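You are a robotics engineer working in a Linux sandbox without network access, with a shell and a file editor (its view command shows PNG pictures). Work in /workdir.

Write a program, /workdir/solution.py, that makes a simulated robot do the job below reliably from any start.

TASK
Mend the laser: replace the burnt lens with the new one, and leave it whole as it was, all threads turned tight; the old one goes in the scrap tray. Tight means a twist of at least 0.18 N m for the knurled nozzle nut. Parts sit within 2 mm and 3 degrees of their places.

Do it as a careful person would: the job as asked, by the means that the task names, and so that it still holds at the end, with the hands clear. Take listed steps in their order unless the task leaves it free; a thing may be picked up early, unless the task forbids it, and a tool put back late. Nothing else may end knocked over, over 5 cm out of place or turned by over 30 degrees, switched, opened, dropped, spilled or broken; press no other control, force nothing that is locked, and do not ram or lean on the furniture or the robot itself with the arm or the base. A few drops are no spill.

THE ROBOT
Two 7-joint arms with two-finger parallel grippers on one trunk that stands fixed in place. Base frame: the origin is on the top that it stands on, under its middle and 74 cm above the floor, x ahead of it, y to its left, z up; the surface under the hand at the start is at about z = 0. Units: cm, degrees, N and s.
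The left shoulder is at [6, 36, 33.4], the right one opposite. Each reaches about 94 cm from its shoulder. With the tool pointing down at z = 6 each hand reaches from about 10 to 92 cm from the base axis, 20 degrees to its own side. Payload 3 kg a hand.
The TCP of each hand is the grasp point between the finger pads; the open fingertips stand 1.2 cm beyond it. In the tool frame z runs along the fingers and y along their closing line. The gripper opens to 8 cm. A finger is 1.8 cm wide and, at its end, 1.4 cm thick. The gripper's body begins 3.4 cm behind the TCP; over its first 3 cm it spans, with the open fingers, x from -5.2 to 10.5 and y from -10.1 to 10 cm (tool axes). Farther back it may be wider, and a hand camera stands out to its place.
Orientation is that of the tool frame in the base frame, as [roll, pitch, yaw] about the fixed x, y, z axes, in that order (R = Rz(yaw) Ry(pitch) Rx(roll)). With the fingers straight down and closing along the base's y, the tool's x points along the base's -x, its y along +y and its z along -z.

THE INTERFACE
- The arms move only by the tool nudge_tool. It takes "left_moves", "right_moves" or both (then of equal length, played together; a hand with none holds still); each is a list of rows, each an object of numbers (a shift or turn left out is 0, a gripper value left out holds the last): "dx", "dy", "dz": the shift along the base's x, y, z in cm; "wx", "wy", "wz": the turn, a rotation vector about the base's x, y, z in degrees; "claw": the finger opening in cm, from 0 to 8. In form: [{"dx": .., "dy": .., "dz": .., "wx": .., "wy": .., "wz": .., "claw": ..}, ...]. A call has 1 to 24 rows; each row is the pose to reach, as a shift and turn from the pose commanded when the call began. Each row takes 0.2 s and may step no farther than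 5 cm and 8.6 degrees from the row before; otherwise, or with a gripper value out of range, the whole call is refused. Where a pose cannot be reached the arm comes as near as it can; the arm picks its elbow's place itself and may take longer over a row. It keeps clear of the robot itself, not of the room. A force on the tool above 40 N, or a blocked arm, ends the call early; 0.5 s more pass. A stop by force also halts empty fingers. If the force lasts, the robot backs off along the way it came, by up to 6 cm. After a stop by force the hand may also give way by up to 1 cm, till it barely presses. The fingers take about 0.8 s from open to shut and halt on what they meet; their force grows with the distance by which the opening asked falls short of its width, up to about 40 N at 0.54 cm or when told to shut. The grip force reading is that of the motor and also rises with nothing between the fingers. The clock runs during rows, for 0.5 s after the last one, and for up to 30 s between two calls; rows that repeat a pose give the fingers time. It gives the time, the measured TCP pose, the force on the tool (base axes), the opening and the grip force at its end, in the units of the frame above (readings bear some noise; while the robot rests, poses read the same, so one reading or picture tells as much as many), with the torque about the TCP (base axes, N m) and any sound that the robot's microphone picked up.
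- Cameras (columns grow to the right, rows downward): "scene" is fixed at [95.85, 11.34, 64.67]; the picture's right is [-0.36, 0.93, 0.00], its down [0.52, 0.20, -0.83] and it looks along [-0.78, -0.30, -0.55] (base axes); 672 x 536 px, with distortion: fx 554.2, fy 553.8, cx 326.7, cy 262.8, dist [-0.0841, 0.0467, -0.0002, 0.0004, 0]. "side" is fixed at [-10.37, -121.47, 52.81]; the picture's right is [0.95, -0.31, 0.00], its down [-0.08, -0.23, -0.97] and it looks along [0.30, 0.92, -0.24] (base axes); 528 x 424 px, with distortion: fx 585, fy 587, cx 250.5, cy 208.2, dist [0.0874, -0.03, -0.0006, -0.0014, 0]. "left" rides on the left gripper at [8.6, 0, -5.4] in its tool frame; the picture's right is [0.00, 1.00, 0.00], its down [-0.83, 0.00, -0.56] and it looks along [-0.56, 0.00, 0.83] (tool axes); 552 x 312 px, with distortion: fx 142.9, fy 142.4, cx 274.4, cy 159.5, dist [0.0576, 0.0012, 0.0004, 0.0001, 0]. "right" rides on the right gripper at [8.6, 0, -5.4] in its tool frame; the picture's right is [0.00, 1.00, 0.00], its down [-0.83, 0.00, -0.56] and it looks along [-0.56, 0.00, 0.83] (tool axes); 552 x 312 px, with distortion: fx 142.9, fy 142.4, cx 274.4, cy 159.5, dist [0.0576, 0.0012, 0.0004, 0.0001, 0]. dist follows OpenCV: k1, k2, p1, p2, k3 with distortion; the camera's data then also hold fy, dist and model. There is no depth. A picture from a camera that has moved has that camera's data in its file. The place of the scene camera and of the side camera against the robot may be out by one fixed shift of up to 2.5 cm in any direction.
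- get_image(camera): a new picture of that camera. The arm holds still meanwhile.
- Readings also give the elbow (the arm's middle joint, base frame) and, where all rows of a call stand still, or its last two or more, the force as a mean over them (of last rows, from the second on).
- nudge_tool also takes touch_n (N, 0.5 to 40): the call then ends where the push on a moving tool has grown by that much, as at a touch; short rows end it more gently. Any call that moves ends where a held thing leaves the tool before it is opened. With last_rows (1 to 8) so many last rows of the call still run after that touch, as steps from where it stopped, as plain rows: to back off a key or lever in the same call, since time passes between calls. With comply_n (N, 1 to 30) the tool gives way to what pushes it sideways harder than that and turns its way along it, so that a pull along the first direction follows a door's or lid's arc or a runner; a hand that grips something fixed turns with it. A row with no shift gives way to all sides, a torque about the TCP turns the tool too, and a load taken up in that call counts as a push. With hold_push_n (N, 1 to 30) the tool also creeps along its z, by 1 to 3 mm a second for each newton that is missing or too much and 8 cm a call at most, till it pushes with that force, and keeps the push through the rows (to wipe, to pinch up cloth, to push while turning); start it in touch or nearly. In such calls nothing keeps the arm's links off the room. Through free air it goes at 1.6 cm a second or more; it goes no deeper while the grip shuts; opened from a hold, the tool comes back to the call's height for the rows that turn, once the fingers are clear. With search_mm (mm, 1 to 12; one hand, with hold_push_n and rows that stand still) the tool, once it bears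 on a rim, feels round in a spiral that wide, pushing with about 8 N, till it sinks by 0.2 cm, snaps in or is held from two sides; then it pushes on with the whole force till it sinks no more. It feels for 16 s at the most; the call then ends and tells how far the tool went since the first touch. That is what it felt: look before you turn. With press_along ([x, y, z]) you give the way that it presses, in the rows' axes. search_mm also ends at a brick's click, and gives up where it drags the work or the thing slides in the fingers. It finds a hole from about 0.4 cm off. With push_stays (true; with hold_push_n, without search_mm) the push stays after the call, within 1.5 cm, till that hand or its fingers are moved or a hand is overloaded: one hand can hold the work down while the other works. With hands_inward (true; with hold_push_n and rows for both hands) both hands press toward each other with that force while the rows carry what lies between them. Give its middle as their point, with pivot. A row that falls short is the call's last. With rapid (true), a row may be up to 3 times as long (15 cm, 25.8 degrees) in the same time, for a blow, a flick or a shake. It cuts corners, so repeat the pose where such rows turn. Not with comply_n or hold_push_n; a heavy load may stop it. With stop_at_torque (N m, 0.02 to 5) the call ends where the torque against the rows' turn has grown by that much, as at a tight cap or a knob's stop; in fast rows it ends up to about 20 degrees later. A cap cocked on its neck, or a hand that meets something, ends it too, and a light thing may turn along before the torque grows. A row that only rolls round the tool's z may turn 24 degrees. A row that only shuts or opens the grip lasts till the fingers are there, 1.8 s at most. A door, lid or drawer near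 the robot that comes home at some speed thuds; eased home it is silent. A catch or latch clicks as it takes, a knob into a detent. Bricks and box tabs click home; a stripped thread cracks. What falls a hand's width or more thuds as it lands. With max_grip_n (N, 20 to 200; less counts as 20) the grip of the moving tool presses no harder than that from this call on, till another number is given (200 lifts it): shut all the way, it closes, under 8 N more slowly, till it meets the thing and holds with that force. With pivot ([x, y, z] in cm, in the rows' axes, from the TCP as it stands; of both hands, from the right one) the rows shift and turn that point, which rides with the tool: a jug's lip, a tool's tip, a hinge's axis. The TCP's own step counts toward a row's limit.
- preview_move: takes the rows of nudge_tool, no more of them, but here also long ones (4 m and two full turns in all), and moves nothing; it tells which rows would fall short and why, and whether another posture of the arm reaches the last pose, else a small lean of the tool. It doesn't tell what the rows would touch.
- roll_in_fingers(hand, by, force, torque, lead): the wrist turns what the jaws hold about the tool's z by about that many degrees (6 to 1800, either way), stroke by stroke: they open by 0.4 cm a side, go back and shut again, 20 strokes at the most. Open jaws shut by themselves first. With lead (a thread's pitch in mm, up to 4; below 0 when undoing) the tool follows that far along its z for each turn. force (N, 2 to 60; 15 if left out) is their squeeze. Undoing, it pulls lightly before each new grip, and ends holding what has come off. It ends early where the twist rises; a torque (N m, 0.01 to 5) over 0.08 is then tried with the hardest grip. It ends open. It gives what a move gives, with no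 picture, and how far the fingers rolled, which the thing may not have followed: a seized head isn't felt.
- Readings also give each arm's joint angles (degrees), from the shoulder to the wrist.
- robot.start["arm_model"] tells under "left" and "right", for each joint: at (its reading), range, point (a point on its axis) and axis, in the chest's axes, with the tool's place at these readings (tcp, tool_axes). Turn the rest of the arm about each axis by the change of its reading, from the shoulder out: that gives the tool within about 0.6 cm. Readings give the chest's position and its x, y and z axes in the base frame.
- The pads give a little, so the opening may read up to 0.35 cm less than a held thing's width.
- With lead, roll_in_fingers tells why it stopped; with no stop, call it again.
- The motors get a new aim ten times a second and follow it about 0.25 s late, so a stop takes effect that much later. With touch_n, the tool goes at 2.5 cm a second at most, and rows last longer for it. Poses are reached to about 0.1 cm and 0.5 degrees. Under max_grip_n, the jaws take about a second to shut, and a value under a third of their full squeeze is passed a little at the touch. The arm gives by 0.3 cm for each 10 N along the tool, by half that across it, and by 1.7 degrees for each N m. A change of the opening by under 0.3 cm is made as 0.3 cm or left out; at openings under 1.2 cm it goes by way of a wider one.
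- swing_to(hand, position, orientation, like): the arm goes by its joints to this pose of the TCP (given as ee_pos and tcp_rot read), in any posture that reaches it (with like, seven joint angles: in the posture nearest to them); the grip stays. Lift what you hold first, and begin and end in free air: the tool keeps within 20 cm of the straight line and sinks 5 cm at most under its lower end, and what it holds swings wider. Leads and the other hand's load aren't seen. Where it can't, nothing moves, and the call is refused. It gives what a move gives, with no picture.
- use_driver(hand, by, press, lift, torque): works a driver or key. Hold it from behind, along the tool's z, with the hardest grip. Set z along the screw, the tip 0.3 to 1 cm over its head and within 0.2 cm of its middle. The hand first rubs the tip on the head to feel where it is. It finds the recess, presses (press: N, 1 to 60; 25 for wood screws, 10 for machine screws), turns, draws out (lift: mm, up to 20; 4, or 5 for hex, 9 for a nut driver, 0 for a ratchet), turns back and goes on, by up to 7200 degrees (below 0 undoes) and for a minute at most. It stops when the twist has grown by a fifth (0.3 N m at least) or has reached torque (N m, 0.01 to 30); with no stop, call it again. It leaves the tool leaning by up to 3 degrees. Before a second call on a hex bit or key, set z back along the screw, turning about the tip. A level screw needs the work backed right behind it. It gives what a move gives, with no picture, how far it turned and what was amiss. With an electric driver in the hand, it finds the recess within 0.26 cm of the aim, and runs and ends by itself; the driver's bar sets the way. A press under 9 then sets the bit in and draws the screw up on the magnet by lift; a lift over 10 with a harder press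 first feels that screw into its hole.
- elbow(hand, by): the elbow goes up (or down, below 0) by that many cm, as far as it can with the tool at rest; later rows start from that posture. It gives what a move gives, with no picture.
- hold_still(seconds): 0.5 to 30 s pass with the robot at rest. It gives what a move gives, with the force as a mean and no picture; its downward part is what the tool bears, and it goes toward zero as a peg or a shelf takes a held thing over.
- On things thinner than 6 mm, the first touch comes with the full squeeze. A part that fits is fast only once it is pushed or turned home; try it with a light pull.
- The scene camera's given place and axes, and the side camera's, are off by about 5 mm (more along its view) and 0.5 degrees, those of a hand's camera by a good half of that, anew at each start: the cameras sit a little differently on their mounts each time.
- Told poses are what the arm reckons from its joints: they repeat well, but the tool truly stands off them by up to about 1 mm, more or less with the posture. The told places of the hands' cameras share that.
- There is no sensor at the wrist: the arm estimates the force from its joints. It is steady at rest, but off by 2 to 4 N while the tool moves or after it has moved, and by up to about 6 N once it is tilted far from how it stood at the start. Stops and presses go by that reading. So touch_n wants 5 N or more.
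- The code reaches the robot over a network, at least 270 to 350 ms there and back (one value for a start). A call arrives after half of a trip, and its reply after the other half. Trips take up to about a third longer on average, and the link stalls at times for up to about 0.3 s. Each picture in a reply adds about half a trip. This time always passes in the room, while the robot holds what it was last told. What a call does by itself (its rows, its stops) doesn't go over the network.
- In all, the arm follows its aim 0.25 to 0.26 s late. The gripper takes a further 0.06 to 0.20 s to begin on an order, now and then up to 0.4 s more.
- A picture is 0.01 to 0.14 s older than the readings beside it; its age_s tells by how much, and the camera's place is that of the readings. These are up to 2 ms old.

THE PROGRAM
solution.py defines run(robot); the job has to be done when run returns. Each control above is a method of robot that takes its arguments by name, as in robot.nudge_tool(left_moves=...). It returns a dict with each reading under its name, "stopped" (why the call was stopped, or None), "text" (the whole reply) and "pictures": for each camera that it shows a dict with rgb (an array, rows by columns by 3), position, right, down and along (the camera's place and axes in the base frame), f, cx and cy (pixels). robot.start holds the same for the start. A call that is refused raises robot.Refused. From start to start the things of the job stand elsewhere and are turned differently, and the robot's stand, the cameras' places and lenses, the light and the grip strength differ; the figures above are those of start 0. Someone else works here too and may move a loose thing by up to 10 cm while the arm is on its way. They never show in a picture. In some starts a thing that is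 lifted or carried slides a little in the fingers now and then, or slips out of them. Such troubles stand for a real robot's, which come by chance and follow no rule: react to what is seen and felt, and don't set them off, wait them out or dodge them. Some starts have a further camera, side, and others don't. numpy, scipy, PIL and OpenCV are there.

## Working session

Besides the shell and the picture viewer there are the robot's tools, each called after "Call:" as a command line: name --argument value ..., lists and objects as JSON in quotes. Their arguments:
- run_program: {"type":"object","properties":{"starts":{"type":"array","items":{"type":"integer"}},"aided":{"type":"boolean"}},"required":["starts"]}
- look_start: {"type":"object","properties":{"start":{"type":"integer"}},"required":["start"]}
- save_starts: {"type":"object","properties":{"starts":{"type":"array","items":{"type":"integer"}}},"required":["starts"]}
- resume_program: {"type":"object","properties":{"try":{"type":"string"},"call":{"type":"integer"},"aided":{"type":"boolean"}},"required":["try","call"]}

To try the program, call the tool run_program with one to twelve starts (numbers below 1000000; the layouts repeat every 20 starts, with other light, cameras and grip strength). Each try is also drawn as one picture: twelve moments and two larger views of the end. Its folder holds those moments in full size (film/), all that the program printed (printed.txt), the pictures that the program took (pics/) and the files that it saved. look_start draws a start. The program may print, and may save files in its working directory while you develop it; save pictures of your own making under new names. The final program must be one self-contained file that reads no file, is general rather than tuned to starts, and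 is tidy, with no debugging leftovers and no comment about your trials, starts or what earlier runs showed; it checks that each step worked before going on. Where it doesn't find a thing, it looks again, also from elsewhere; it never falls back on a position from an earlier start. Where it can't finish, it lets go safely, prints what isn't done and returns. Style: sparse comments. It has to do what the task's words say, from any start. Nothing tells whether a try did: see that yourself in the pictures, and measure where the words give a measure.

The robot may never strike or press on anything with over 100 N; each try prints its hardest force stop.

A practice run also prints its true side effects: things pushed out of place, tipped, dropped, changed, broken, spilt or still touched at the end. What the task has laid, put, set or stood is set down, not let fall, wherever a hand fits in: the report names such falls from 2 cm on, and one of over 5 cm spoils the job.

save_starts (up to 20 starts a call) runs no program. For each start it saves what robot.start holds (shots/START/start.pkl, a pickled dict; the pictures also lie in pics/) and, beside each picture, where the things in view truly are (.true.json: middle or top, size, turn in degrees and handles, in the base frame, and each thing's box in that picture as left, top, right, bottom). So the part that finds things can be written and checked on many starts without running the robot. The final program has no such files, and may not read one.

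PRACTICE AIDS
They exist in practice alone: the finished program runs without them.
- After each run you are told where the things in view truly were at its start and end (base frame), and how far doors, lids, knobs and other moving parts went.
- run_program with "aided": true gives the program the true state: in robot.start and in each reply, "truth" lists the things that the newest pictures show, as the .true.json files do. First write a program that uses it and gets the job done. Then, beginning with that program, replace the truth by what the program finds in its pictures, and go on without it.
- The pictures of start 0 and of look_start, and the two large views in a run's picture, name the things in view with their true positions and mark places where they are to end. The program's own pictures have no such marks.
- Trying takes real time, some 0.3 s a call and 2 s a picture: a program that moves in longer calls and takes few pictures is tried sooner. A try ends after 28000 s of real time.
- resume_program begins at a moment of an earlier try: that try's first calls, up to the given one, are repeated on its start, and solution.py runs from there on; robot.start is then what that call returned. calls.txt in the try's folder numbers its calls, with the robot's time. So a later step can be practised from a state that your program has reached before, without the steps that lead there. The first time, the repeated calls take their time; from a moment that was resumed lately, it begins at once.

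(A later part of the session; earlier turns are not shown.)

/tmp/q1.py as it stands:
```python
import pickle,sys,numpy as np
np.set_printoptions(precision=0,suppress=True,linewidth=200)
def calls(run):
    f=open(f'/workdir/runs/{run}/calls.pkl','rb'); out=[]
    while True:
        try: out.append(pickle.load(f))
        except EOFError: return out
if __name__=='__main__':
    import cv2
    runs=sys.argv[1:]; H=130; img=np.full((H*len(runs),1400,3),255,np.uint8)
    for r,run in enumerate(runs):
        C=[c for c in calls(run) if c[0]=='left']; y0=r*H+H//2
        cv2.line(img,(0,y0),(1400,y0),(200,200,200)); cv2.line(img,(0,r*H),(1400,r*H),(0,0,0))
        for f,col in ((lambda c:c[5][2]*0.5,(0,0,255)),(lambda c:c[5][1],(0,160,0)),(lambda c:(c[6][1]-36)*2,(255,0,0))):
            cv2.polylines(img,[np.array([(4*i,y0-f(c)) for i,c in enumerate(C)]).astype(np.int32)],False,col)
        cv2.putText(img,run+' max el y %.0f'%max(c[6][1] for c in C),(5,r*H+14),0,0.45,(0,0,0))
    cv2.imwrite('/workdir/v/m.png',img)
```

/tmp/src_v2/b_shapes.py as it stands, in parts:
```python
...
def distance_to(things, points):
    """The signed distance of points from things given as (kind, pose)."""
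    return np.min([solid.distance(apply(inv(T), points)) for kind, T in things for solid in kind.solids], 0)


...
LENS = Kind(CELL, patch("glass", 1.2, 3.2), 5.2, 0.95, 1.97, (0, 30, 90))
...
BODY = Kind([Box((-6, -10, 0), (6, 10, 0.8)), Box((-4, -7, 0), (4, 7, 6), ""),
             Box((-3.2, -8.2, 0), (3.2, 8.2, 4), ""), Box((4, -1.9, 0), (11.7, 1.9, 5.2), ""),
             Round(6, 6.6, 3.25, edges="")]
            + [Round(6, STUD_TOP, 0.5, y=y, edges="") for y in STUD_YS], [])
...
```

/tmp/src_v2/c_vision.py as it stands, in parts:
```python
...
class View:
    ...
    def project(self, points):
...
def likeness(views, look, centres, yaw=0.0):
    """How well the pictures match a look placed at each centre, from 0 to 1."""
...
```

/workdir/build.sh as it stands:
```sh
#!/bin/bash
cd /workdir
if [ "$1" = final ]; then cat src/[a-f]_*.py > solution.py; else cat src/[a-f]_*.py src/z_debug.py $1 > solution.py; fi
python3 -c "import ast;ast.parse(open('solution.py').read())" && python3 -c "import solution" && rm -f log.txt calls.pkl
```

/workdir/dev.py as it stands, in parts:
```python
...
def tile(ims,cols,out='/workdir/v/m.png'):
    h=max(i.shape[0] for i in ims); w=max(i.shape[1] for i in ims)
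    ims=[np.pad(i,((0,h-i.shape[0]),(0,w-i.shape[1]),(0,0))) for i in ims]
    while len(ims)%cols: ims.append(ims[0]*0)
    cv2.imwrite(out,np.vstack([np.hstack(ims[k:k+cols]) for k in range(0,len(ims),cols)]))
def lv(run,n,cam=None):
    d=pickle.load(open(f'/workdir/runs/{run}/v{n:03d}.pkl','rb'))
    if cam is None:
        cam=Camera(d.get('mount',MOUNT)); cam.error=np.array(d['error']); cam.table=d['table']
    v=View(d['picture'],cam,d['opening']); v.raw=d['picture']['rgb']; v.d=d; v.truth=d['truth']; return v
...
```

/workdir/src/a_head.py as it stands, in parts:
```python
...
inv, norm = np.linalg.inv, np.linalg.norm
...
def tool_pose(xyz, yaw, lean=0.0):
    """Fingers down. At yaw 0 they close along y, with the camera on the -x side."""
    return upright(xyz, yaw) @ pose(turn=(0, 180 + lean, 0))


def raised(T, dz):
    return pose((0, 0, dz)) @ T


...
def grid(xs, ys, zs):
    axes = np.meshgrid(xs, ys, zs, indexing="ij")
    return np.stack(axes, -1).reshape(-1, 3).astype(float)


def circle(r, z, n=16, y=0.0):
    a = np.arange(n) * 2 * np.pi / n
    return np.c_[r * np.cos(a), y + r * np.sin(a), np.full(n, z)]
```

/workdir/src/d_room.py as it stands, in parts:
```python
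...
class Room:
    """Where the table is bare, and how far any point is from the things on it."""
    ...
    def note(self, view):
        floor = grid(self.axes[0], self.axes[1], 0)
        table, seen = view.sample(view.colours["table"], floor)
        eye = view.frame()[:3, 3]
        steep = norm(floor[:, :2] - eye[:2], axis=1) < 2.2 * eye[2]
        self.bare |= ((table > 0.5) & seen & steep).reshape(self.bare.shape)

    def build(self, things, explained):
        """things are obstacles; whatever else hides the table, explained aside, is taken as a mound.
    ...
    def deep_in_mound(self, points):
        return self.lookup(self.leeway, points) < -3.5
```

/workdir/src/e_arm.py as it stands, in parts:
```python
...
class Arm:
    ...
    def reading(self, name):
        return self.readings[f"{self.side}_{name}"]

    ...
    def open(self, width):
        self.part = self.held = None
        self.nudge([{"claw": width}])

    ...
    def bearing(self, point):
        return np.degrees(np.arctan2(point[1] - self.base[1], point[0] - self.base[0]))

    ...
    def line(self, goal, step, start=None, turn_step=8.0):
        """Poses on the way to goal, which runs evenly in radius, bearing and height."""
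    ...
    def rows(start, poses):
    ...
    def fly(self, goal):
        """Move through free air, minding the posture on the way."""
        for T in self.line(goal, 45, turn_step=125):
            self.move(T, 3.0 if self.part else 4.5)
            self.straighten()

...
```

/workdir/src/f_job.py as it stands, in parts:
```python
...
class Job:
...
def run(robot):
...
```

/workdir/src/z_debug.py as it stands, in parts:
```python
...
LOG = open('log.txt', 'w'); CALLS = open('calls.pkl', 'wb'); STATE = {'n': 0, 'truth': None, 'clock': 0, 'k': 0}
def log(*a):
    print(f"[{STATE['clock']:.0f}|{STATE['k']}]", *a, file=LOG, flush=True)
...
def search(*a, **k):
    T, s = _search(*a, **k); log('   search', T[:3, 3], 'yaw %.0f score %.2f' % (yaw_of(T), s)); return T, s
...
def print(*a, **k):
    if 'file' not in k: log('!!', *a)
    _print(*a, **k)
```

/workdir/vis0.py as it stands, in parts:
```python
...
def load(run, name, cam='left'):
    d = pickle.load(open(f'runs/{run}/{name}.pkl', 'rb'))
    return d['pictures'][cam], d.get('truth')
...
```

```bash
cd /workdir; python3 /tmp/q1.py $(cd runs; ls -d 022_*) ; cp v/m.png v/q.png; cat > /tmp/v1.py <<'E'
exec(open('/workdir/dev.py').read())
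vs=[lv('022_start4',n) for n in (1,2,8,9,10)]
ims=[]
for v in vs:
    im=cv2.resize(np.ascontiguousarray(v.raw[...,::-1]),None,fx=1.2,fy=1.2)
    for p,c in (((21.2,29.7,0.95),(0,0,255)),((4.7,-20.3,1),(0,255,0))):
        cv2.circle(im,tuple(np.rint(v.project(np.array(p))*1.2).astype(int)),12,c,1)
    ims.append(im)
tile(ims,2)
E
python3 /tmp/v1.py
```

```text
(no output)
```

View /workdir/v/m.png

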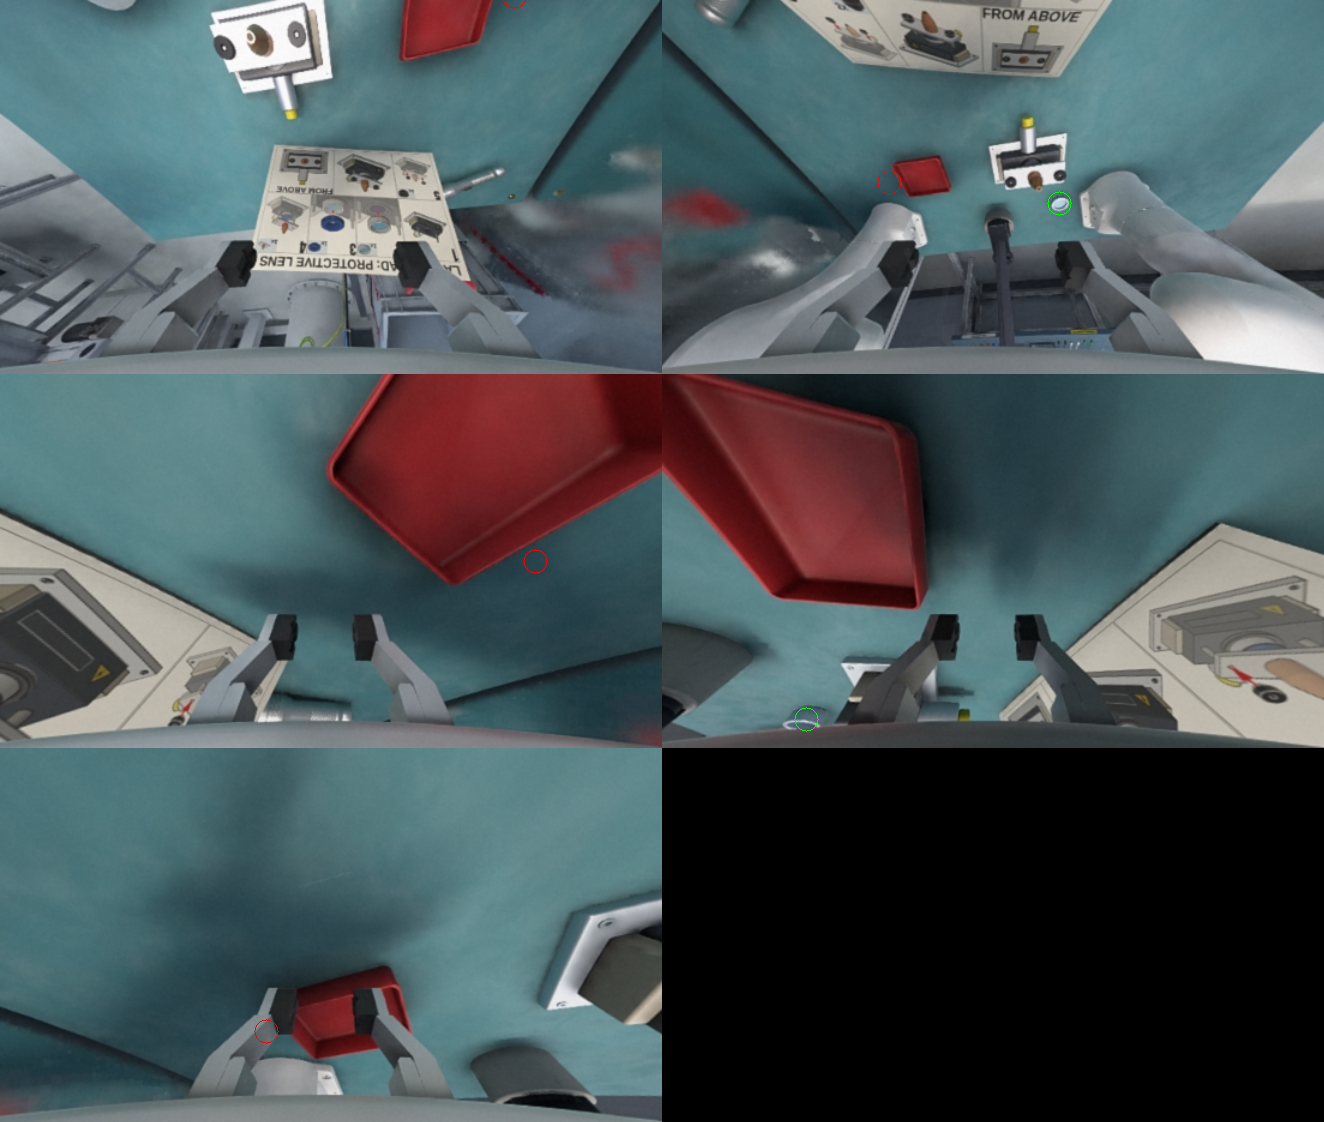

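View /workdir/v/q.png

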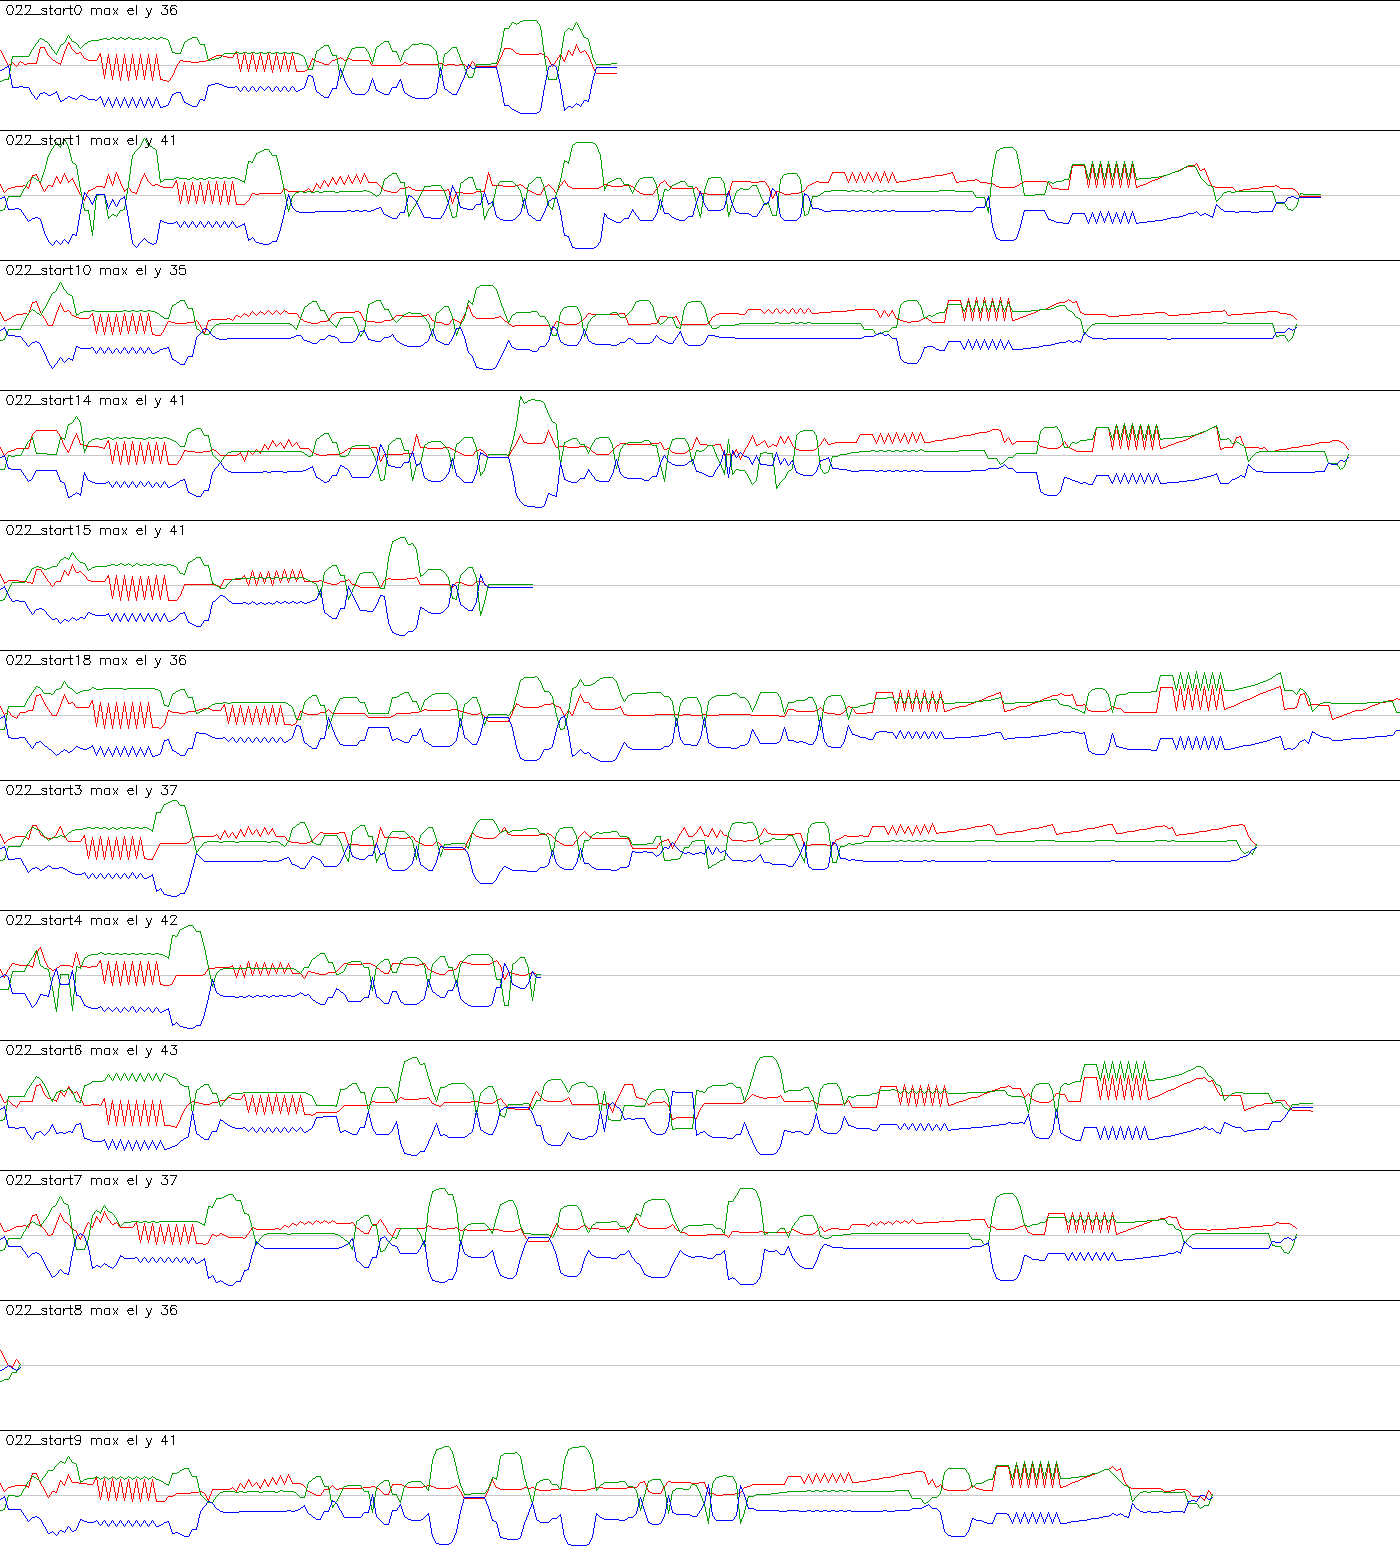

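```bash
cd /workdir; cat > /tmp/h1.py <<'E'
import sys,glob,os; sys.path.insert(0,'/tmp')
import numpy as np,re
from q1 import calls
for d in sorted(glob.glob('/workdir/runs/%s*'%sys.argv[1])):
    prev=None
    for l in open(d+'/log.txt'):
        m=re.search(r'\|(\d+)\] +([lr]) (\S+) \[ *([-\d.]+) +([-\d.]+) +([-\d.]+) *\] yaw (\S+).* el \[ *(\S+) +(\S+)',l)
        if not m: continue
        if m[3].startswith('move<travel') and float(m[6])>22 and not m[3].endswith(('overviews','withdraw')) or m[2]=='l' and int(m[9])>39:
            print(os.path.basename(d)[4:],m[1],m[2],m[3][5:],*[round(float(m[i])) for i in (4,5,6,7)],'el',m[9],end=' | ')
    print()
E
python3 /tmp/h1.py 022
```

```text
start0 186 l travel<pick_up 48 -4 29 -4 el 27 | start0 207 l travel<close_views 30 -14 25 -94 el 26 | 
start1 33 l travel<close_views 28 -30 30 123 el 16 | start1 35 l travel<close_views 45 -6 30 -132 el 28 | start1 36 l travel<close_views 47 19 30 -28 el 37 | start1 38 l travel<close_views 38 37 30 76 el 31 | start1 54 l travel<close_views 33 -16 27 -92 el 24 | start1 97 l travel<approach_fitted 36 -22 25 -2 el 19 | start1 98 l travel<approach_fitted 31 -11 25 -91 el 27 | start1 99 l travel<approach_fitted 26 0 25 180 el 36 | start1 131 l travel<approach_fitted 34 8 26 13 el 36 | start1 132 l travel<approach_fitted 31 1 26 -83 el 35 | start1 133 l travel<approach_fitted 26 -6 26 -180 el 33 | start1 142 l travel<park 26 -6 25 -180 el 32 | start1 143 l travel<park 40 18 25 160 el 41 | start1 152 l travel<approach_fitted 40 18 28 160 el 37 | start1 153 l travel<approach_fitted 26 -6 28 -90 el 31 | start1 211 l travel<pick_up 55 -4 37 -49 el 28 | start1 212 l travel<pick_up 30 -30 26 -90 el 16 | start1 253 l travel<pick_up 26 -6 26 -90 el 32 | start1 254 l travel<pick_up 40 18 26 -20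 el 38 | start1 262 l travel<install 40 18 25 -20 el 38 | start1 263 l travel<install 26 -6 25 0 el 31 | start1 274 l travel<pick_up 26 -6 25 0 el 32 | start1 276 l travel<pick_up 34 8 25 -90 el 39 | start1 285 l travel<install 34 8 26 -90 el 37 | start1 286 l travel<install 26 0 26 -90 el 36 | start1 334 l travel<pick_up 26 0 25 -180 el 35 | start1 335 l travel<pick_up 36 -22 25 -90 el 20 | start1 343 l travel<install 36 -22 26 -90 el 20 | start1 344 l travel<install 26 -12 26 -90 el 28 | 
start10 110 l travel<park 31 -1 25 -180 el 33 | start10 111 l travel<park 48 14 25 -180 el 33 | start10 174 l travel<pick_up 52 1 33 -124 el 30 | 
start14 28 l travel<close_views 26 -12 24 -179 el 28 | start14 34 l travel<close_views 28 -20 25 -86 el 23 | start14 36 l travel<close_views 31 -30 26 6 el 15 | start14 43 l travel<approach_fitted 26 -12 23 -180 el 27 | start14 121 l travel<park 26 -6 25 -180 el 32 | start14 122 l travel<park 40 22 25 -180 el 41 | start14 131 l travel<approach_fitted 40 22 26 -179 el 38 | start14 132 l travel<approach_fitted 26 -6 26 -90 el 31 | start14 201 l travel<pick_up 54 -5 38 -34 el 27 | start14 202 l travel<pick_up 27 -30 29 -60 el 16 | start14 211 l travel<install 27 -30 26 -60 el 17 | start14 214 l travel<install 26 -6 26 -90 el 32 | start14 246 l travel<pick_up 26 -6 26 -90 el 32 | start14 247 l travel<pick_up 40 22 26 0 el 36 | start14 265 l travel<pick_up 26 -6 25 1 el 32 | start14 266 l travel<pick_up 34 8 25 -90 el 38 | start14 277 l travel<close_views 36 10 26 -71 el 35 | start14 288 l travel<pick_up 33 16 25 159 el 37 | start14 289 l travel<pick_up 37 13 25 -116 el 31 | start14 291 l travel<pick_up 40 9 25 -30 el 31 | start14 300 l travel<install 40 9 25 -30 el 33 | start14 301 l travel<install 26 -1 25 -30 el 34 | 
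start15 8 l travel<calibrate 31 -6 25 -179 el 31 | start15 115 l travel<park 31 -6 25 -180 el 31 | start15 117 l travel<park 32 -26 25 -180 el 17 | start15 143 l travel<withdraw 28 10 24 -90 el 41 | start15 162 r travel<approach_fitted 31 -6 25 90 el -39 | start15 170 r travel<discard 31 -6 25 90 el -39 | start15 171 r travel<discard 31 24 25 46 el -18 | start15 213 r travel<pick_up 35 -32 23 21 el -34 | 
start18 187 l travel<pick_up 49 -2 32 -94 el 29 | start18 207 l travel<close_views 29 -12 25 -94 el 27 | 
start3 106 l travel<park 26 -6 25 180 el 32 | start3 107 l travel<park 44 20 25 180 el 36 | start3 115 l travel<approach_fitted 44 20 26 180 el 37 | start3 116 l travel<approach_fitted 26 -6 26 -90 el 31 | start3 179 l travel<pick_up 43 0 29 -4 el 31 | start3 256 l travel<pick_up 39 16 26 164 el 35 | start3 257 l travel<pick_up 41 14 26 -98 el 31 | start3 259 l travel<pick_up 43 13 26 0 el 32 | start3 283 l travel<pick_up 26 -6 25 -1 el 32 | start3 284 l travel<pick_up 38 10 25 -90 el 37 | start3 292 l travel<install 38 10 26 -90 el 37 | start3 293 l travel<install 26 0 26 -90 el 36 | 
start4 21 l travel<close_views 21 -17 25 176 el 26 | start4 24 l travel<close_views 31 0 25 -72 el 34 | start4 25 l travel<close_views 32 17 25 39 el 39 | start4 32 l travel<approach_fitted 32 17 24 159 el 38 | start4 33 l travel<approach_fitted 21 -17 24 180 el 26 | start4 67 l travel<approach_fitted 34 -26 25 12 el 16 | start4 68 l travel<approach_fitted 27 -16 25 -84 el 25 | start4 69 l travel<approach_fitted 21 -6 25 -180 el 34 | start4 147 l travel<park 21 -11 26 -90 el 30 | start4 149 l travel<park 38 22 26 -50 el 42 | start4 171 r travel<pick_up 38 22 25 120 el -17 | start4 180 r travel<discard 38 22 25 120 el -17 | start4 181 r travel<discard 21 19 25 135 el -23 | 
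start6 119 l travel<park 31 -11 26 180 el 28 | start6 120 l travel<park 32 -26 26 100 el 18 | start6 128 l travel<approach_fitted 32 -26 24 100 el 17 | start6 129 l travel<approach_fitted 32 -18 25 -175 el 22 | start6 130 l travel<approach_fitted 31 -11 25 -90 el 27 | start6 195 l travel<pick_up 44 1 31 -74 el 32 | start6 244 l travel<install 21 10 15 -100 el 43 | start6 245 l ghten<travel<install 21 10 15 -100 el 42 | start6 246 l ghten<travel<install 21 10 15 -100 el 42 | start6 247 l ghten<travel<install 21 11 15 -100 el 42 | start6 248 l ghten<travel<install 22 11 15 -100 el 42 | start6 249 l ghten<travel<install 22 11 15 -100 el 42 | start6 265 l travel<pick_up 31 -11 25 -90 el 27 | start6 266 l travel<pick_up 32 -18 25 -165 el 22 | start6 267 l travel<pick_up 32 -26 25 120 el 18 | 
start7 43 l travel<close_views 27 -8 24 -96 el 30 | start7 135 l travel<park 31 -1 25 180 el 33 | start7 136 l travel<park 36 -24 25 160 el 18 | start7 144 l travel<approach_fitted 36 -24 25 160 el 18 | start7 145 l travel<approach_fitted 31 -1 25 -90 el 34 | start7 181 r travel<approach_fitted 31 -1 24 90 el -35 | start7 190 r travel<discard 31 -1 25 90 el -36 | start7 191 r travel<discard 31 29 25 45 el -15 | start7 206 l travel<pick_up 45 0 33 -59 el 31 | 
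start8 13 r travel<calibrate 50 -28 35 -18 el -33 | start8 15 r travel<calibrate 31 4 28 1 el -32 | start8 62 r travel<park 31 -2 25 -117 el -35 | start8 64 r travel<park 34 -14 25 -137 el -42 | start8 72 r travel<approach_fitted 34 -14 24 -137 el -41 | start8 73 r travel<approach_fitted 31 10 24 180 el -28 | start8 97 r travel<park 31 10 25 -102 el -28 | start8 103 r travel<park 28 20 25 -102 el -23 | start8 112 r travel<approach_fitted 28 20 25 -102 el -22 | start8 113 r travel<approach_fitted 31 4 25 -180 el -32 | start8 121 r travel<park 31 4 25 -180 el -32 | start8 122 r travel<park 16 10 25 140 el -31 | start8 154 r travel<approach_fitted 31 4 25 90 el -32 | start8 162 r travel<discard 31 4 25 90 el -32 | start8 163 r travel<discard 31 34 25 46 el -11 | start8 173 r travel<pick_up 31 34 26 46 el -11 | start8 174 r travel<pick_up 30 10 26 68 el -28 | start8 175 r travel<pick_up 23 -12 26 90 el -49 | start8 235 r travel<install 16 10 25 130 el -31 | start8 237 r travel<install 31 4 25 170 el -32 | start8 247 r travel<pick_up 31 4 24 170 el -32 | start8 248 r travel<pick_up 28 20 24 -100 el -21 | start8 256 r travel<install 28 20 26 -100 el -22 | start8 257 r travel<install 30 15 26 170 el -25 | start8 258 r travel<install 31 9 26 80 el -29 | start8 303 r travel<pick_up 31 9 25 180 el -28 | start8 304 r travel<pick_up 34 -14 25 90 el -42 | start8 312 r travel<install 34 -14 26 90 el -41 | start8 313 r travel<install 31 -2 26 90 el -36 | start8 359 r travel<approach_fitted 31 -2 24 180 el -35 | start8 360 r travel<approach_fitted 31 10 24 -180 el -28 | 
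start9 184 l travel<pick_up 55 2 38 -129 el 30 | start9 185 l travel<pick_up 35 -19 29 110 el 23 | start9 194 l travel<install 35 -19 26 110 el 22 | start9 195 l travel<install 31 -13 26 -170 el 27 | start9 196 l travel<install 26 -6 26 -90 el 32 | start9 250 l travel<pick_up 26 -6 25 -20 el 32 | start9 251 l travel<pick_up 30 10 25 -90 el 41 | start9 260 l travel<install 30 10 26 -90 el 41 | start9 261 l travel<install 26 -1 26 -90 el 36 | 
```

```bash
cd /workdir; cat > /tmp/a7.py <<'E'
exec(open('/workdir/dev.py').read())
from multiprocessing import Pool
def one(run):
    vs=[lv(run,n) for n in range(1,6)]
    s=int(run.split('start')[1]); t=[x for x in json.load(open(f'/workdir/shots/{s}/pics/000_scene.true.json'))['things']+json.load(open(f'/workdir/shots/{s}/pics/000_side.true.json'))['things']*1 if x['name']=='lens'] if os.path.exists(f'/workdir/shots/{s}/pics/000_side.true.json') else []
    t=t or [x for v in vs for x in (v.truth or []) if x['name']=='lens']
    c=np.array(t[0]['centre']); head=lv(run,8).d['head']
    room=Room()
    for v in vs: room.note(v)
    room.build([(BODY,head)],[])
    C=grid(np.arange(-12,72,0.5),np.arange(-70,49,0.5),0.95); C=C[~room.deep_in_mound(C)]; C=C[distance_to([(BODY,head)],C)>0.2]
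    out=run
    for look in LOOKS:
        sc=likeness(vs,look,C); near=norm((C-c)[:,:2],axis=1)<3.9
        out+='  | %.2f %.2f %s'%(sc[near].max(),sc[~near].max(),C[~near][sc[~near].argmax()][:2].astype(int))
    return out
LOOKS=[LENS.look, LENS.look+[('steel',circle(2.35,0.8,12))], [('glass',circle(1.2,0.3,8)),('steel',circle(2.35,0.8,12)),('not glass',circle(3.2,0,12)),('not steel',circle(1.2,0.3,8))]]
runs=[os.path.basename(r) for r in sorted(glob.glob('/workdir/runs/02[02]_*'))]
with Pool(4) as p: print('\n'.join(p.map(one,runs)))
E
python3 /tmp/a7.py
```

```text
020_start0  | 0.73 0.45 [18 27]  | 0.79 0.33 [13 29]  | 0.74 0.42 [14 29]
020_start11  | 0.69 0.42 [18 30]  | 0.69 0.34 [12 42]  | 0.65 0.45 [12 42]
020_start12  | 0.93 0.46 [17 28]  | 0.93 0.32 [ 6 48]  | 0.92 0.43 [ 47 -70]
020_start13  | 0.94 0.31 [11 44]  | 0.96 0.33 [ 9 43]  | 0.95 0.40 [11 43]
020_start15  | 0.88 0.51 [16 26]  | 0.89 0.35 [15 31]  | 0.91 0.46 [15 31]
020_start16  | 0.84 0.50 [17 26]  | 0.83 0.34 [14 36]  | 0.85 0.42 [15 37]
020_start18  | 0.85 0.46 [16 28]  | 0.89 0.33 [14 30]  | 0.88 0.44 [14 30]
020_start19  | 0.88 0.56 [12 45]  | 0.85 0.37 [10 44]  | 0.85 0.47 [10 44]
020_start2  | 0.85 0.55 [17 32]  | 0.84 0.43 [13 28]  | 0.85 0.53 [13 28]
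020_start4  | 0.53 0.60 [20 34]  | 0.56 0.40 [ 38 -70]  | 0.50 0.50 [ 38 -70]
020_start5  | 0.82 0.47 [16 38]  | 0.82 0.36 [15 37]  | 0.81 0.47 [15 37]
020_start9  | 0.95 0.40 [12 47]  | 0.92 0.34 [ 44 -65]  | 0.91 0.45 [ 44 -65]
022_start0  | 0.71 0.44 [17 26]  | 0.79 0.35 [ 48 -68]  | 0.74 0.46 [ 48 -68]
022_start1  | 0.76 0.48 [15 44]  | 0.77 0.33 [15 31]  | 0.78 0.44 [15 31]
022_start10  | 0.94 0.47 [13 44]  | 0.91 0.34 [11 42]  | 0.92 0.44 [11 42]
022_start14  | 0.72 0.55 [15 39]  | 0.70 0.42 [11 41]  | 0.73 0.50 [11 41]
022_start15  | 0.88 0.51 [15 24]  | 0.90 0.36 [15 33]  | 0.93 0.46 [15 32]
022_start18  | 0.84 0.45 [16 28]  | 0.88 0.33 [13 30]  | 0.87 0.43 [14 30]
022_start3  | 0.91 0.45 [16 42]  | 0.86 0.31 [12 41]  | 0.88 0.41 [12 41]
022_start4  | 0.51 0.60 [17 30]  | 0.59 0.42 [ 47 -69]  | 0.51 0.52 [ 48 -69]
022_start6  | 0.79 0.48 [17 18]  | 0.78 0.34 [15 32]  | 0.74 0.44 [15 30]
022_start7  | 0.91 0.51 [12 45]  | 0.88 0.36 [11 43]  | 0.90 0.47 [11 43]
022_start8  | 0.78 0.29 [ 8 47]  | 0.76 0.29 [ 6 47]  | 0.75 0.39 [ 9 45]
022_start9  | 0.95 0.39 [12 47]  | 0.92 0.31 [14 29]  | 0.92 0.42 [14 29]
```

```bash
cd /workdir; cat > x6.py <<'E'


def run(robot):
    import re
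    job = Job(robot); L, R = job.arms
    def pv(arm, T):
        poses = [arm.tool]
        for W in (raised(T, 8), T): poses += arm.line(W, 15, poses[-1], 60)
        t = robot.preview_move(**{f"{arm.side}_moves": arm.rows(poses[0], poses[1:25])})["text"]
        return t
    R.fly(tool_pose((40, -62, 42), -37)); L.fly(tool_pose((34, -10, 30), -30))
    print(pv(L, tool_pose((17.2, -30.5, 1.9), 0, 25)), file=LOG)
    print(pv(L, tool_pose((17.2, -30.5, 1.9), 40, 40)), file=LOG)
    for rest in ((40, -62, 42), (20, -86, 42), (60, -36, 48), (56, -14, 50)):
        R.fly(tool_pose(rest, R.bearing(rest)))
        print('rest', rest, np.round(R.reading('joint angles')), file=LOG)
        for p in ((17.2, -30.5), (15.7, -24.2), (4.7, -20.3)):
            for lean in (0, 25, 40, 55):
                out = ''
                for yaw in range(-60, 181, 30):
                    t = pv(L, tool_pose((*p, 1.8), yaw, lean))
                    m = re.findall(r'short by ([\d.]+) cm', t)
                    out += ' %4s%s' % (m[-1] if m else '.', 'o' if 'other arm' in t else 't' if 'trunk' in t else 'r' if m else ' ')
                print(p, '%3d' % lean, out, file=LOG, flush=True)
E
./build.sh x6.py
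```

```text
(no output)
```

Call:
run_program --starts '[0]'

```text
start 0: the program ran to its end; ended at 210 s after 449 calls; force stops 0; side effects: none; picture: runs/023_start0/film.png
truly, at the start (base frame, cm): lens middle [15.6, -23.1, 1.0], turned -178.0 degrees; pressure ring middle [31.0, -11.0, 8.1], turned -90.0 degrees; gas nozzle middle [31.0, -11.0, 12.0], turned -90.0 degrees; knurled nozzle nut middle [31.0, -5.5, 10.6], turned -90.0 degrees; knurled nozzle nut middle [31.0, -16.5, 10.6], turned -90.0 degrees; burnt lens middle [31.0, -11.0, 6.9], turned -90.0 degrees; scrap tray top [31.0, 19.0, 0.4], turned -90.0 degrees; leaflet middle [62.3, -4.1, 13.3], turned -93.0 degrees; scrap tray middle [31.0, 19.0, 1.4], turned -90.0 degrees
truly, at the end (base frame, cm): lens middle [15.6, -23.1, 1.0], turned -178.0 degrees; pressure ring middle [31.0, -11.0, 8.1], turned -90.0 degrees; gas nozzle middle [31.0, -11.0, 12.0], turned -90.0 degrees; knurled nozzle nut middle [31.0, -5.5, 10.6], turned -90.0 degrees; knurled nozzle nut middle [31.0, -16.5, 10.6], turned -90.0 degrees; burnt lens middle [31.0, -11.0, 6.9], turned -90.0 degrees; scrap tray top [31.0, 19.0, 0.4], turned -90.0 degrees; leaflet middle [62.3, -4.1, 13.3], turned -93.0 degrees; scrap tray middle [31.0, 19.0, 1.4], turned -90.0 degrees
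```

```bash
cd /workdir; grep -v '^\[' runs/023_start0/log.txt | cut -c1-600
```

```text
left hand would fall short: row 3, 4 (row 3: the arm would meet the other arm; short by 0.7 cm and 1.0 degrees; no clear posture reaches the last pose from here; it does with the tool turned by [-19.0, 21.0, 9.0] degrees about the base axes)
left hand would fall short: row 4 (row 4: the arm would meet the robot's body; short by 3.6 cm and 0.0 degrees; no clear posture reaches the last pose from here; it does with the tool turned by [-10.0, 11.0, 0.0] degrees about the base axes)
rest (40, -62, 42) [-32. -24.  -5. 130.  -2.  73.   2.]
(17.2, -30.5)   0   6.7o  6.7o  6.6o  6.7o  6.4o  6.4o  6.5o  6.4o  7.1o
(17.2, -30.5)  25   7.7o  4.7r  0.7o  1.7o  4.4r  6.3o  5.2o  4.9o  1.2o
(17.2, -30.5)  40   6.7o  4.5o  1.0r  3.7r  4.0o  2.6o  2.4o  7.5o  5.9o
(17.2, -30.5)  55   6.9r  4.2r  1.1r    .   1.1o  4.5o  3.8o  7.8o  7.6o
(15.7, -24.2)   0   5.4o  5.4o  5.4o  5.4o  5.2o  5.2o  5.2o  5.3o  5.2o
(15.7, -24.2)  25   4.7o  4.4r  1.9o  5.0r  5.0r  5.0r  4.0o  4.3o  1.4o
(15.7, -24.2)  40   5.8r  5.1o  6.0r    .     .   1.8o  2.1o  6.5o  5.6o
(15.7, -24.2)  55   8.0o  3.9r  6.9r    .   0.5o  3.9o  3.8o  7.7o  7.7o
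(4.7, -20.3)   0   7.7o  6.5o  0.5o  0.4o  1.6o  7.6o  3.9o  3.3o  0.4o
(4.7, -20.3)  25   6.9o 11.1o  5.6o  3.7r  3.3o  2.8o  9.1o  9.1o  5.6o
(4.7, -20.3)  40   4.8o  8.4o  6.2r  3.3r  1.0o  5.4o  5.5o  1.5o  0.8o
(4.7, -20.3)  55  11.5o  8.4r  7.2r  1.5r  3.4o  7.1o  6.8o  2.6o  1.9o
rest (20, -86, 42) [-71.  -8.  -4. 114.  -0.  73.   0.]
(17.2, -30.5)   0   8.9o  8.9o  8.9o  8.9o  1.8o  1.8o  8.7o  8.8o  8.8o
(17.2, -30.5)  25   7.7o  4.8r  1.0o  1.4o  4.5r  5.6o  5.8o  6.0o  2.9o
(17.2, -30.5)  40   8.7o  4.8r  1.0r  3.7r  4.5r  2.7o  3.2o  8.0o  7.4o
(17.2, -30.5)  55   8.7o  4.2r  1.1r    .   0.7o  5.0o  4.9o  1.0o  8.4o
(15.7, -24.2)   0   4.2o  4.2o  4.4o  4.4o  4.0o  4.0o  4.0o  4.0o  4.0o
(15.7, -24.2)  25   5.8o  3.8r  0.6r  5.0r  5.0r  5.0r  3.9r  3.6o  1.6o
(15.7, -24.2)  40   5.8o  4.7o  5.0r    .     .     .   1.3o  6.8o  6.4o
(15.7, -24.2)  55   7.0o  3.9r  7.1r    .     .     .   4.0o  0.6o  7.8o
(4.7, -20.3)   0   5.9r  5.6r  6.6o  3.9r  5.6o  3.4o  6.9o  6.6o  4.7r
(4.7, -20.3)  25   0.5o  9.6o  5.6o  3.7r  4.0r  5.0r  5.0r  7.8o  3.8o
(4.7, -20.3)  40   1.4o  8.5o  6.2r  3.3r    .     .     .   0.7o  0.6o
(4.7, -20.3)  55   0.9o  9.2o  7.2r  1.6r    .   6.2r  6.3o  2.7o  2.2o
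rest (60, -36, 48) [ -3.  -4.   3. 101.   0.  83.  -0.]
(17.2, -30.5)   0   6.6o  4.8r  3.9o  7.7o  5.5o  5.7o  4.9o  4.1o  1.9r
(17.2, -30.5)  25   5.8o  5.5o  0.7o  1.8o  4.5r  0.4o  2.5o  2.2o 10.3o
(17.2, -30.5)  40   5.8r  4.2r  1.0r  3.7r  4.5r  7.1o  0.3o  4.9o  5.1o
(17.2, -30.5)  55   6.9r  4.2r  1.1r    .   4.8o  2.9o  2.2o  7.1o  6.8o
(15.7, -24.2)   0   3.1r  3.1r  2.8r  2.0o  1.6o  3.0r  3.1r  3.1r  1.7o
(15.7, -24.2)  25   4.7r  3.8o  0.6r  5.0r  5.0r  5.0r  1.6o  2.3o  9.8o
(15.7, -24.2)  40   6.1o  3.9r  5.0r    .     .     .   0.5o  4.9o  4.2o
(15.7, -24.2)  55   6.3r  3.9r  7.0r    .     .   2.6o  2.4o  6.3o  5.4o
(4.7, -20.3)   0  10.8o 10.8o 10.8o 10.8o  6.5o  4.5o  1.3o  1.4o 10.8o
(4.7, -20.3)  25  10.4o  7.6o  5.6r  3.7r  0.7o  0.8o  7.3o  7.3o  3.9o
(4.7, -20.3)  40   8.4o  9.3o  6.2r  3.3r  3.8o  3.9o  4.0o  9.2o  8.4o
(4.7, -20.3)  55  10.4o  8.4o  7.2r  1.5r  2.0o  5.8o  5.5o  1.1o  9.4o
rest (56, -14, 50) [ 8. -2. 15. 96.  0. 86. -0.]
(17.2, -30.5)   0   5.8o  4.8o  3.7o  6.1o  5.4o  5.7o  4.9o  3.3r  2.3o
(17.2, -30.5)  25   6.3o  4.1r  0.7o  1.4o  4.4r  5.9o  0.8o  0.9o  9.0o
(17.2, -30.5)  40   5.8r  4.2r  1.0r  3.7r  4.4r  5.5o  6.1o  4.7o  4.2o
(17.2, -30.5)  55   6.9r  4.2r  1.1r    .   4.5r  1.9o  1.5o  6.4o  5.9o
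(15.7, -24.2)   0   3.1r  3.1r  2.8r  2.0o  1.6o  3.0r  3.1r  3.1r  1.5r
(15.7, -24.2)  25   5.0o  3.8r  0.4r  5.0r  5.0r  5.0r  3.9r  1.1o  8.7o
(15.7, -24.2)  40   5.2r  3.9r  6.0r    .     .     .   5.7o  4.0o  3.0o
(15.7, -24.2)  55   6.3r  3.9r  6.9r    .     .   1.7o  1.7o  5.7o  4.7o
(4.7, -20.3)   0   9.0o  9.0o  9.0o  9.0o  1.5o  1.6o  9.2o  9.2o  9.1o
(4.7, -20.3)  25   9.3o  7.5o  5.5r  3.7r  4.0r  5.0r  6.1o  6.2o  2.8o
(4.7, -20.3)  40   8.4o  7.9o  6.2r  3.3r    .   2.9o  3.1o  8.4o  7.6o
(4.7, -20.3)  55  10.5o  7.9r  7.2r  1.5r  1.0o  5.0o  4.8o  9.7o  8.8o
```

```bash
cd /workdir; grep -n '|2[0-5][0-9]\]' runs/022_start6/log.txt | sed -n '1,200p' | grep -v 'fit \|look ' | sed -e 's/ F \[.*q1,3,7/ q/' | cut -c1-150 | sed -n 1,62p
```

```text
228:[445|200]    l move<descend_onto<pick_up [14.98 -9.03  2.43] yaw -140.2 tilt 0.0 q 69 8 -51 el [12 16 59]  
229:[447|201]    l move<descend_onto<pick_up [14.95 -9.    2.03] yaw -140.1 tilt 0.0 q 69 7 -51 el [13 16 58]  
230:[448|202]    l settle<descend_onto<pick_up [14.95 -9.02  1.93] yaw -140.1 tilt 0.0 q 69 7 -51 el [13 16 58]  
231:[450|203]    l close<grip<pick_up [14.95 -9.01  1.93] yaw -140.1 tilt 0.0 q 69 7 -51 el [13 16 58]  
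232:[452|204]    l move<pick_up<take [14.95 -9.06  4.93] yaw -140.1 tilt 0.0 q 67 10 -52 el [12 18 60]  
233:[454|205]    l move<travel<install [14.97 -9.08  9.92] yaw -140.1 tilt 0.0 q 63 14 -56 el [11 22 63]  
234:[457|206]    l move<travel<install [ 31.08 -10.85  10.32] yaw -90.2 tilt 0.2 q 61 1 -28 el [15 20 60]  
238:[457|207] -> measure_grip new lens None held [-0.01  0.06  1.88] tilt 0.0 [([31.0, -10.9, 9.3], 69.0, 0)]
245:[466|212] -> is_seated new lens True [ 31.09 -10.9    6.  ] [([31.0, -11.0, 7.0], 70.0, 0)]
246:[466|212] == take pressure ring
247:[466|213]    preview l [24.03  3.98  2.  ] yaw -90 tilt 0 True
248:[466|213] -> plan_pick pressure ring True cpu 0.4
249:[468|214]    l open<spread<pick_up [ 31.01 -10.85  11.05] yaw -89.7 tilt 0.1 q 61 1 -27 el [15 20 61]  
250:[470|215]    l move<travel<pick_up [ 31.05 -10.84  14.46] yaw -89.7 tilt 0.1 q 60 2 -27 el [14 22 62]  
251:[472|216]    l move<travel<pick_up [24.03  3.93 14.56] yaw -90.3 tilt 0.1 q 58 3 -30 el [ 8 33 66]  
252:[474|217]    l move<travel<pick_up [23.94  4.    4.52] yaw -90.3 tilt 0.1 q 58 2 -27 el [14 23 62]  
254:[474|218] -> follow pressure ring False [24.03  3.98 -0.  ] [([21.1, 10.3, 0.9], -91.0, 0)]
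255:[474|218] == hunt pressure ring
256:[474|219]    preview l [28.23 -3.47 31.  ] yaw -16 tilt 0 True
257:[478|220]    l move<travel<overviews [28.26 -3.47 30.98] yaw -15.5 tilt 0.3 q 58 2 45 el [ 6 36 66]  
259:[481|222]    l roll<swivel<overviews [28.29 -3.44 30.95] yaw 164.3 tilt 0.2 q 77 -16 -131 el [ 8 37 66]  
260:[483|223]    l straighten<swivel<overviews [28.32 -3.34 30.97] yaw 164.3 tilt 0.1 q 51 10 -138 el [ 5 35 66]  
262:[483|225]    preview l [22.45  8.46  8.15] yaw 136 tilt 0 True
263:[489|226]    l move<travel<close_views [25.52  2.61 19.58] yaw -89.8 tilt 0.2 q 38 24 -37 el [ 3 34 66]  
264:[493|227]    l move<travel<close_views [22.35  8.45  8.19] yaw 15.7 tilt 0.1 q 19 41 74 el [10 29 65]  
265:[495|228]    l straighten<travel<close_views [22.43  8.58  8.24] yaw 15.6 tilt 0.1 q 19 41 73 el [10 29 65]  
266:[497|229]    l straighten<travel<close_views [22.5   8.71  8.29] yaw 15.7 tilt 0.1 q 19 41 73 el [10 29 65]  
267:[499|230]    l straighten<travel<close_views [22.54  8.82  8.37] yaw 15.7 tilt 0.1 q 44 16 74 el [10 29 65]  
269:[501|232]    l roll<swivel<close_views [22.58  8.79  8.38] yaw -104.7 tilt 0.1 q 46 13 -46 el [10 29 65]  
271:[504|234]    l roll<swivel<close_views [22.55  8.8   8.39] yaw 135.4 tilt 0.4 q 49 10 -168 el [10 29 65]  
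273:[504|235]    lying [21.25 10.5   1.15] -> [21.17 10.4   0.85] tilt 0 support 0.88
274:[504|235] -> examine pressure ring True [21.17 10.4  -0.  ] [([21.1, 10.3, 0.9], -91.0, 0)]
275:[504|236]    preview l [21.17 10.4   2.  ] yaw -100 tilt 0 True
276:[504|236] -> plan_pick pressure ring True cpu 0.5
277:[512|237]    l move<travel<pick_up [21.23 10.43  4.44] yaw -99.9 tilt 0.4 q 63 2 -54 el [12 25 64]  
279:[512|238] -> follow pressure ring True [21.18 10.34 -0.  ] [([21.1, 10.3, 0.9], -91.0, 0)]
280:[514|239]    l move<descend_onto<pick_up [21.16 10.38  2.54] yaw -99.9 tilt 0.2 q 61 4 -54 el [13 22 62]  
281:[516|240]    l move<descend_onto<pick_up [21.18 10.27  1.96] yaw -100.4 tilt 0.2 q 60 5 -54 el [14 21 62]  
282:[518|241]    l settle<descend_onto<pick_up [21.22 10.4   1.98] yaw -99.9 tilt 0.4 q 59 6 -54 el [14 22 62]  
283:[520|242]    l close<grip<pick_up [21.2  10.39  1.99] yaw -99.9 tilt 0.4 q 57 7 -54 el [14 22 62]  
284:[522|243]    l move<pick_up<take [21.16 10.36  4.98] yaw -99.9 tilt 0.4 q 65 -1 -52 el [11 25 64]  
285:[524|244]    l move<travel<install [21.19 10.34 15.04] yaw -99.9 tilt 0.2 q 82 -30 -24 el [ 9 43 65]  
286:[525|245]    l straighten<travel<install [21.27 10.41 15.01] yaw -99.9 tilt 0.2 q 78 -25 -27 el [ 8 42 65]  
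287:[526|246]    l straighten<travel<install [21.36 10.45 15.  ] yaw -99.9 tilt 0.2 q 78 -26 -27 el [ 8 42 65]  
288:[528|247]    l straighten<travel<install [21.45 10.52 14.96] yaw -99.9 tilt 0.2 q 78 -26 -27 el [ 8 42 65]  
289:[529|248]    l straighten<travel<install [21.53 10.59 14.96] yaw -99.9 tilt 0.2 q 78 -26 -28 el [ 8 42 65]  
290:[530|249]    l straighten<travel<install [21.58 10.65 14.94] yaw -99.9 tilt 0.2 q 78 -26 -28 el [ 8 42 65]  
291:[533|250]    l move<travel<install [ 31.09 -10.76  15.  ] yaw -90.2 tilt 0.5 q 89 -27 -37 el [10 21 62]  
292:[534|251]    l straighten<travel<install [ 31.18 -10.62  15.04] yaw -90.2 tilt 0.6 q 69 -7 -30 el [12 22 62]  
293:[536|252]    l straighten<travel<install [ 31.22 -10.48  15.  ] yaw -90.2 tilt 0.5 q 59 3 -28 el [13 23 62]  
294:[538|253]    l move<travel<install [ 31.17 -10.87  11.74] yaw -90.2 tilt 0.6 q 59 3 -27 el [15 21 61]  
298:[538|254] -> measure_grip pressure ring None held [-0.04 -0.01  1.98] tilt 0.4 [([31.1, -11.0, 10.6], -81.0, 0)]
```

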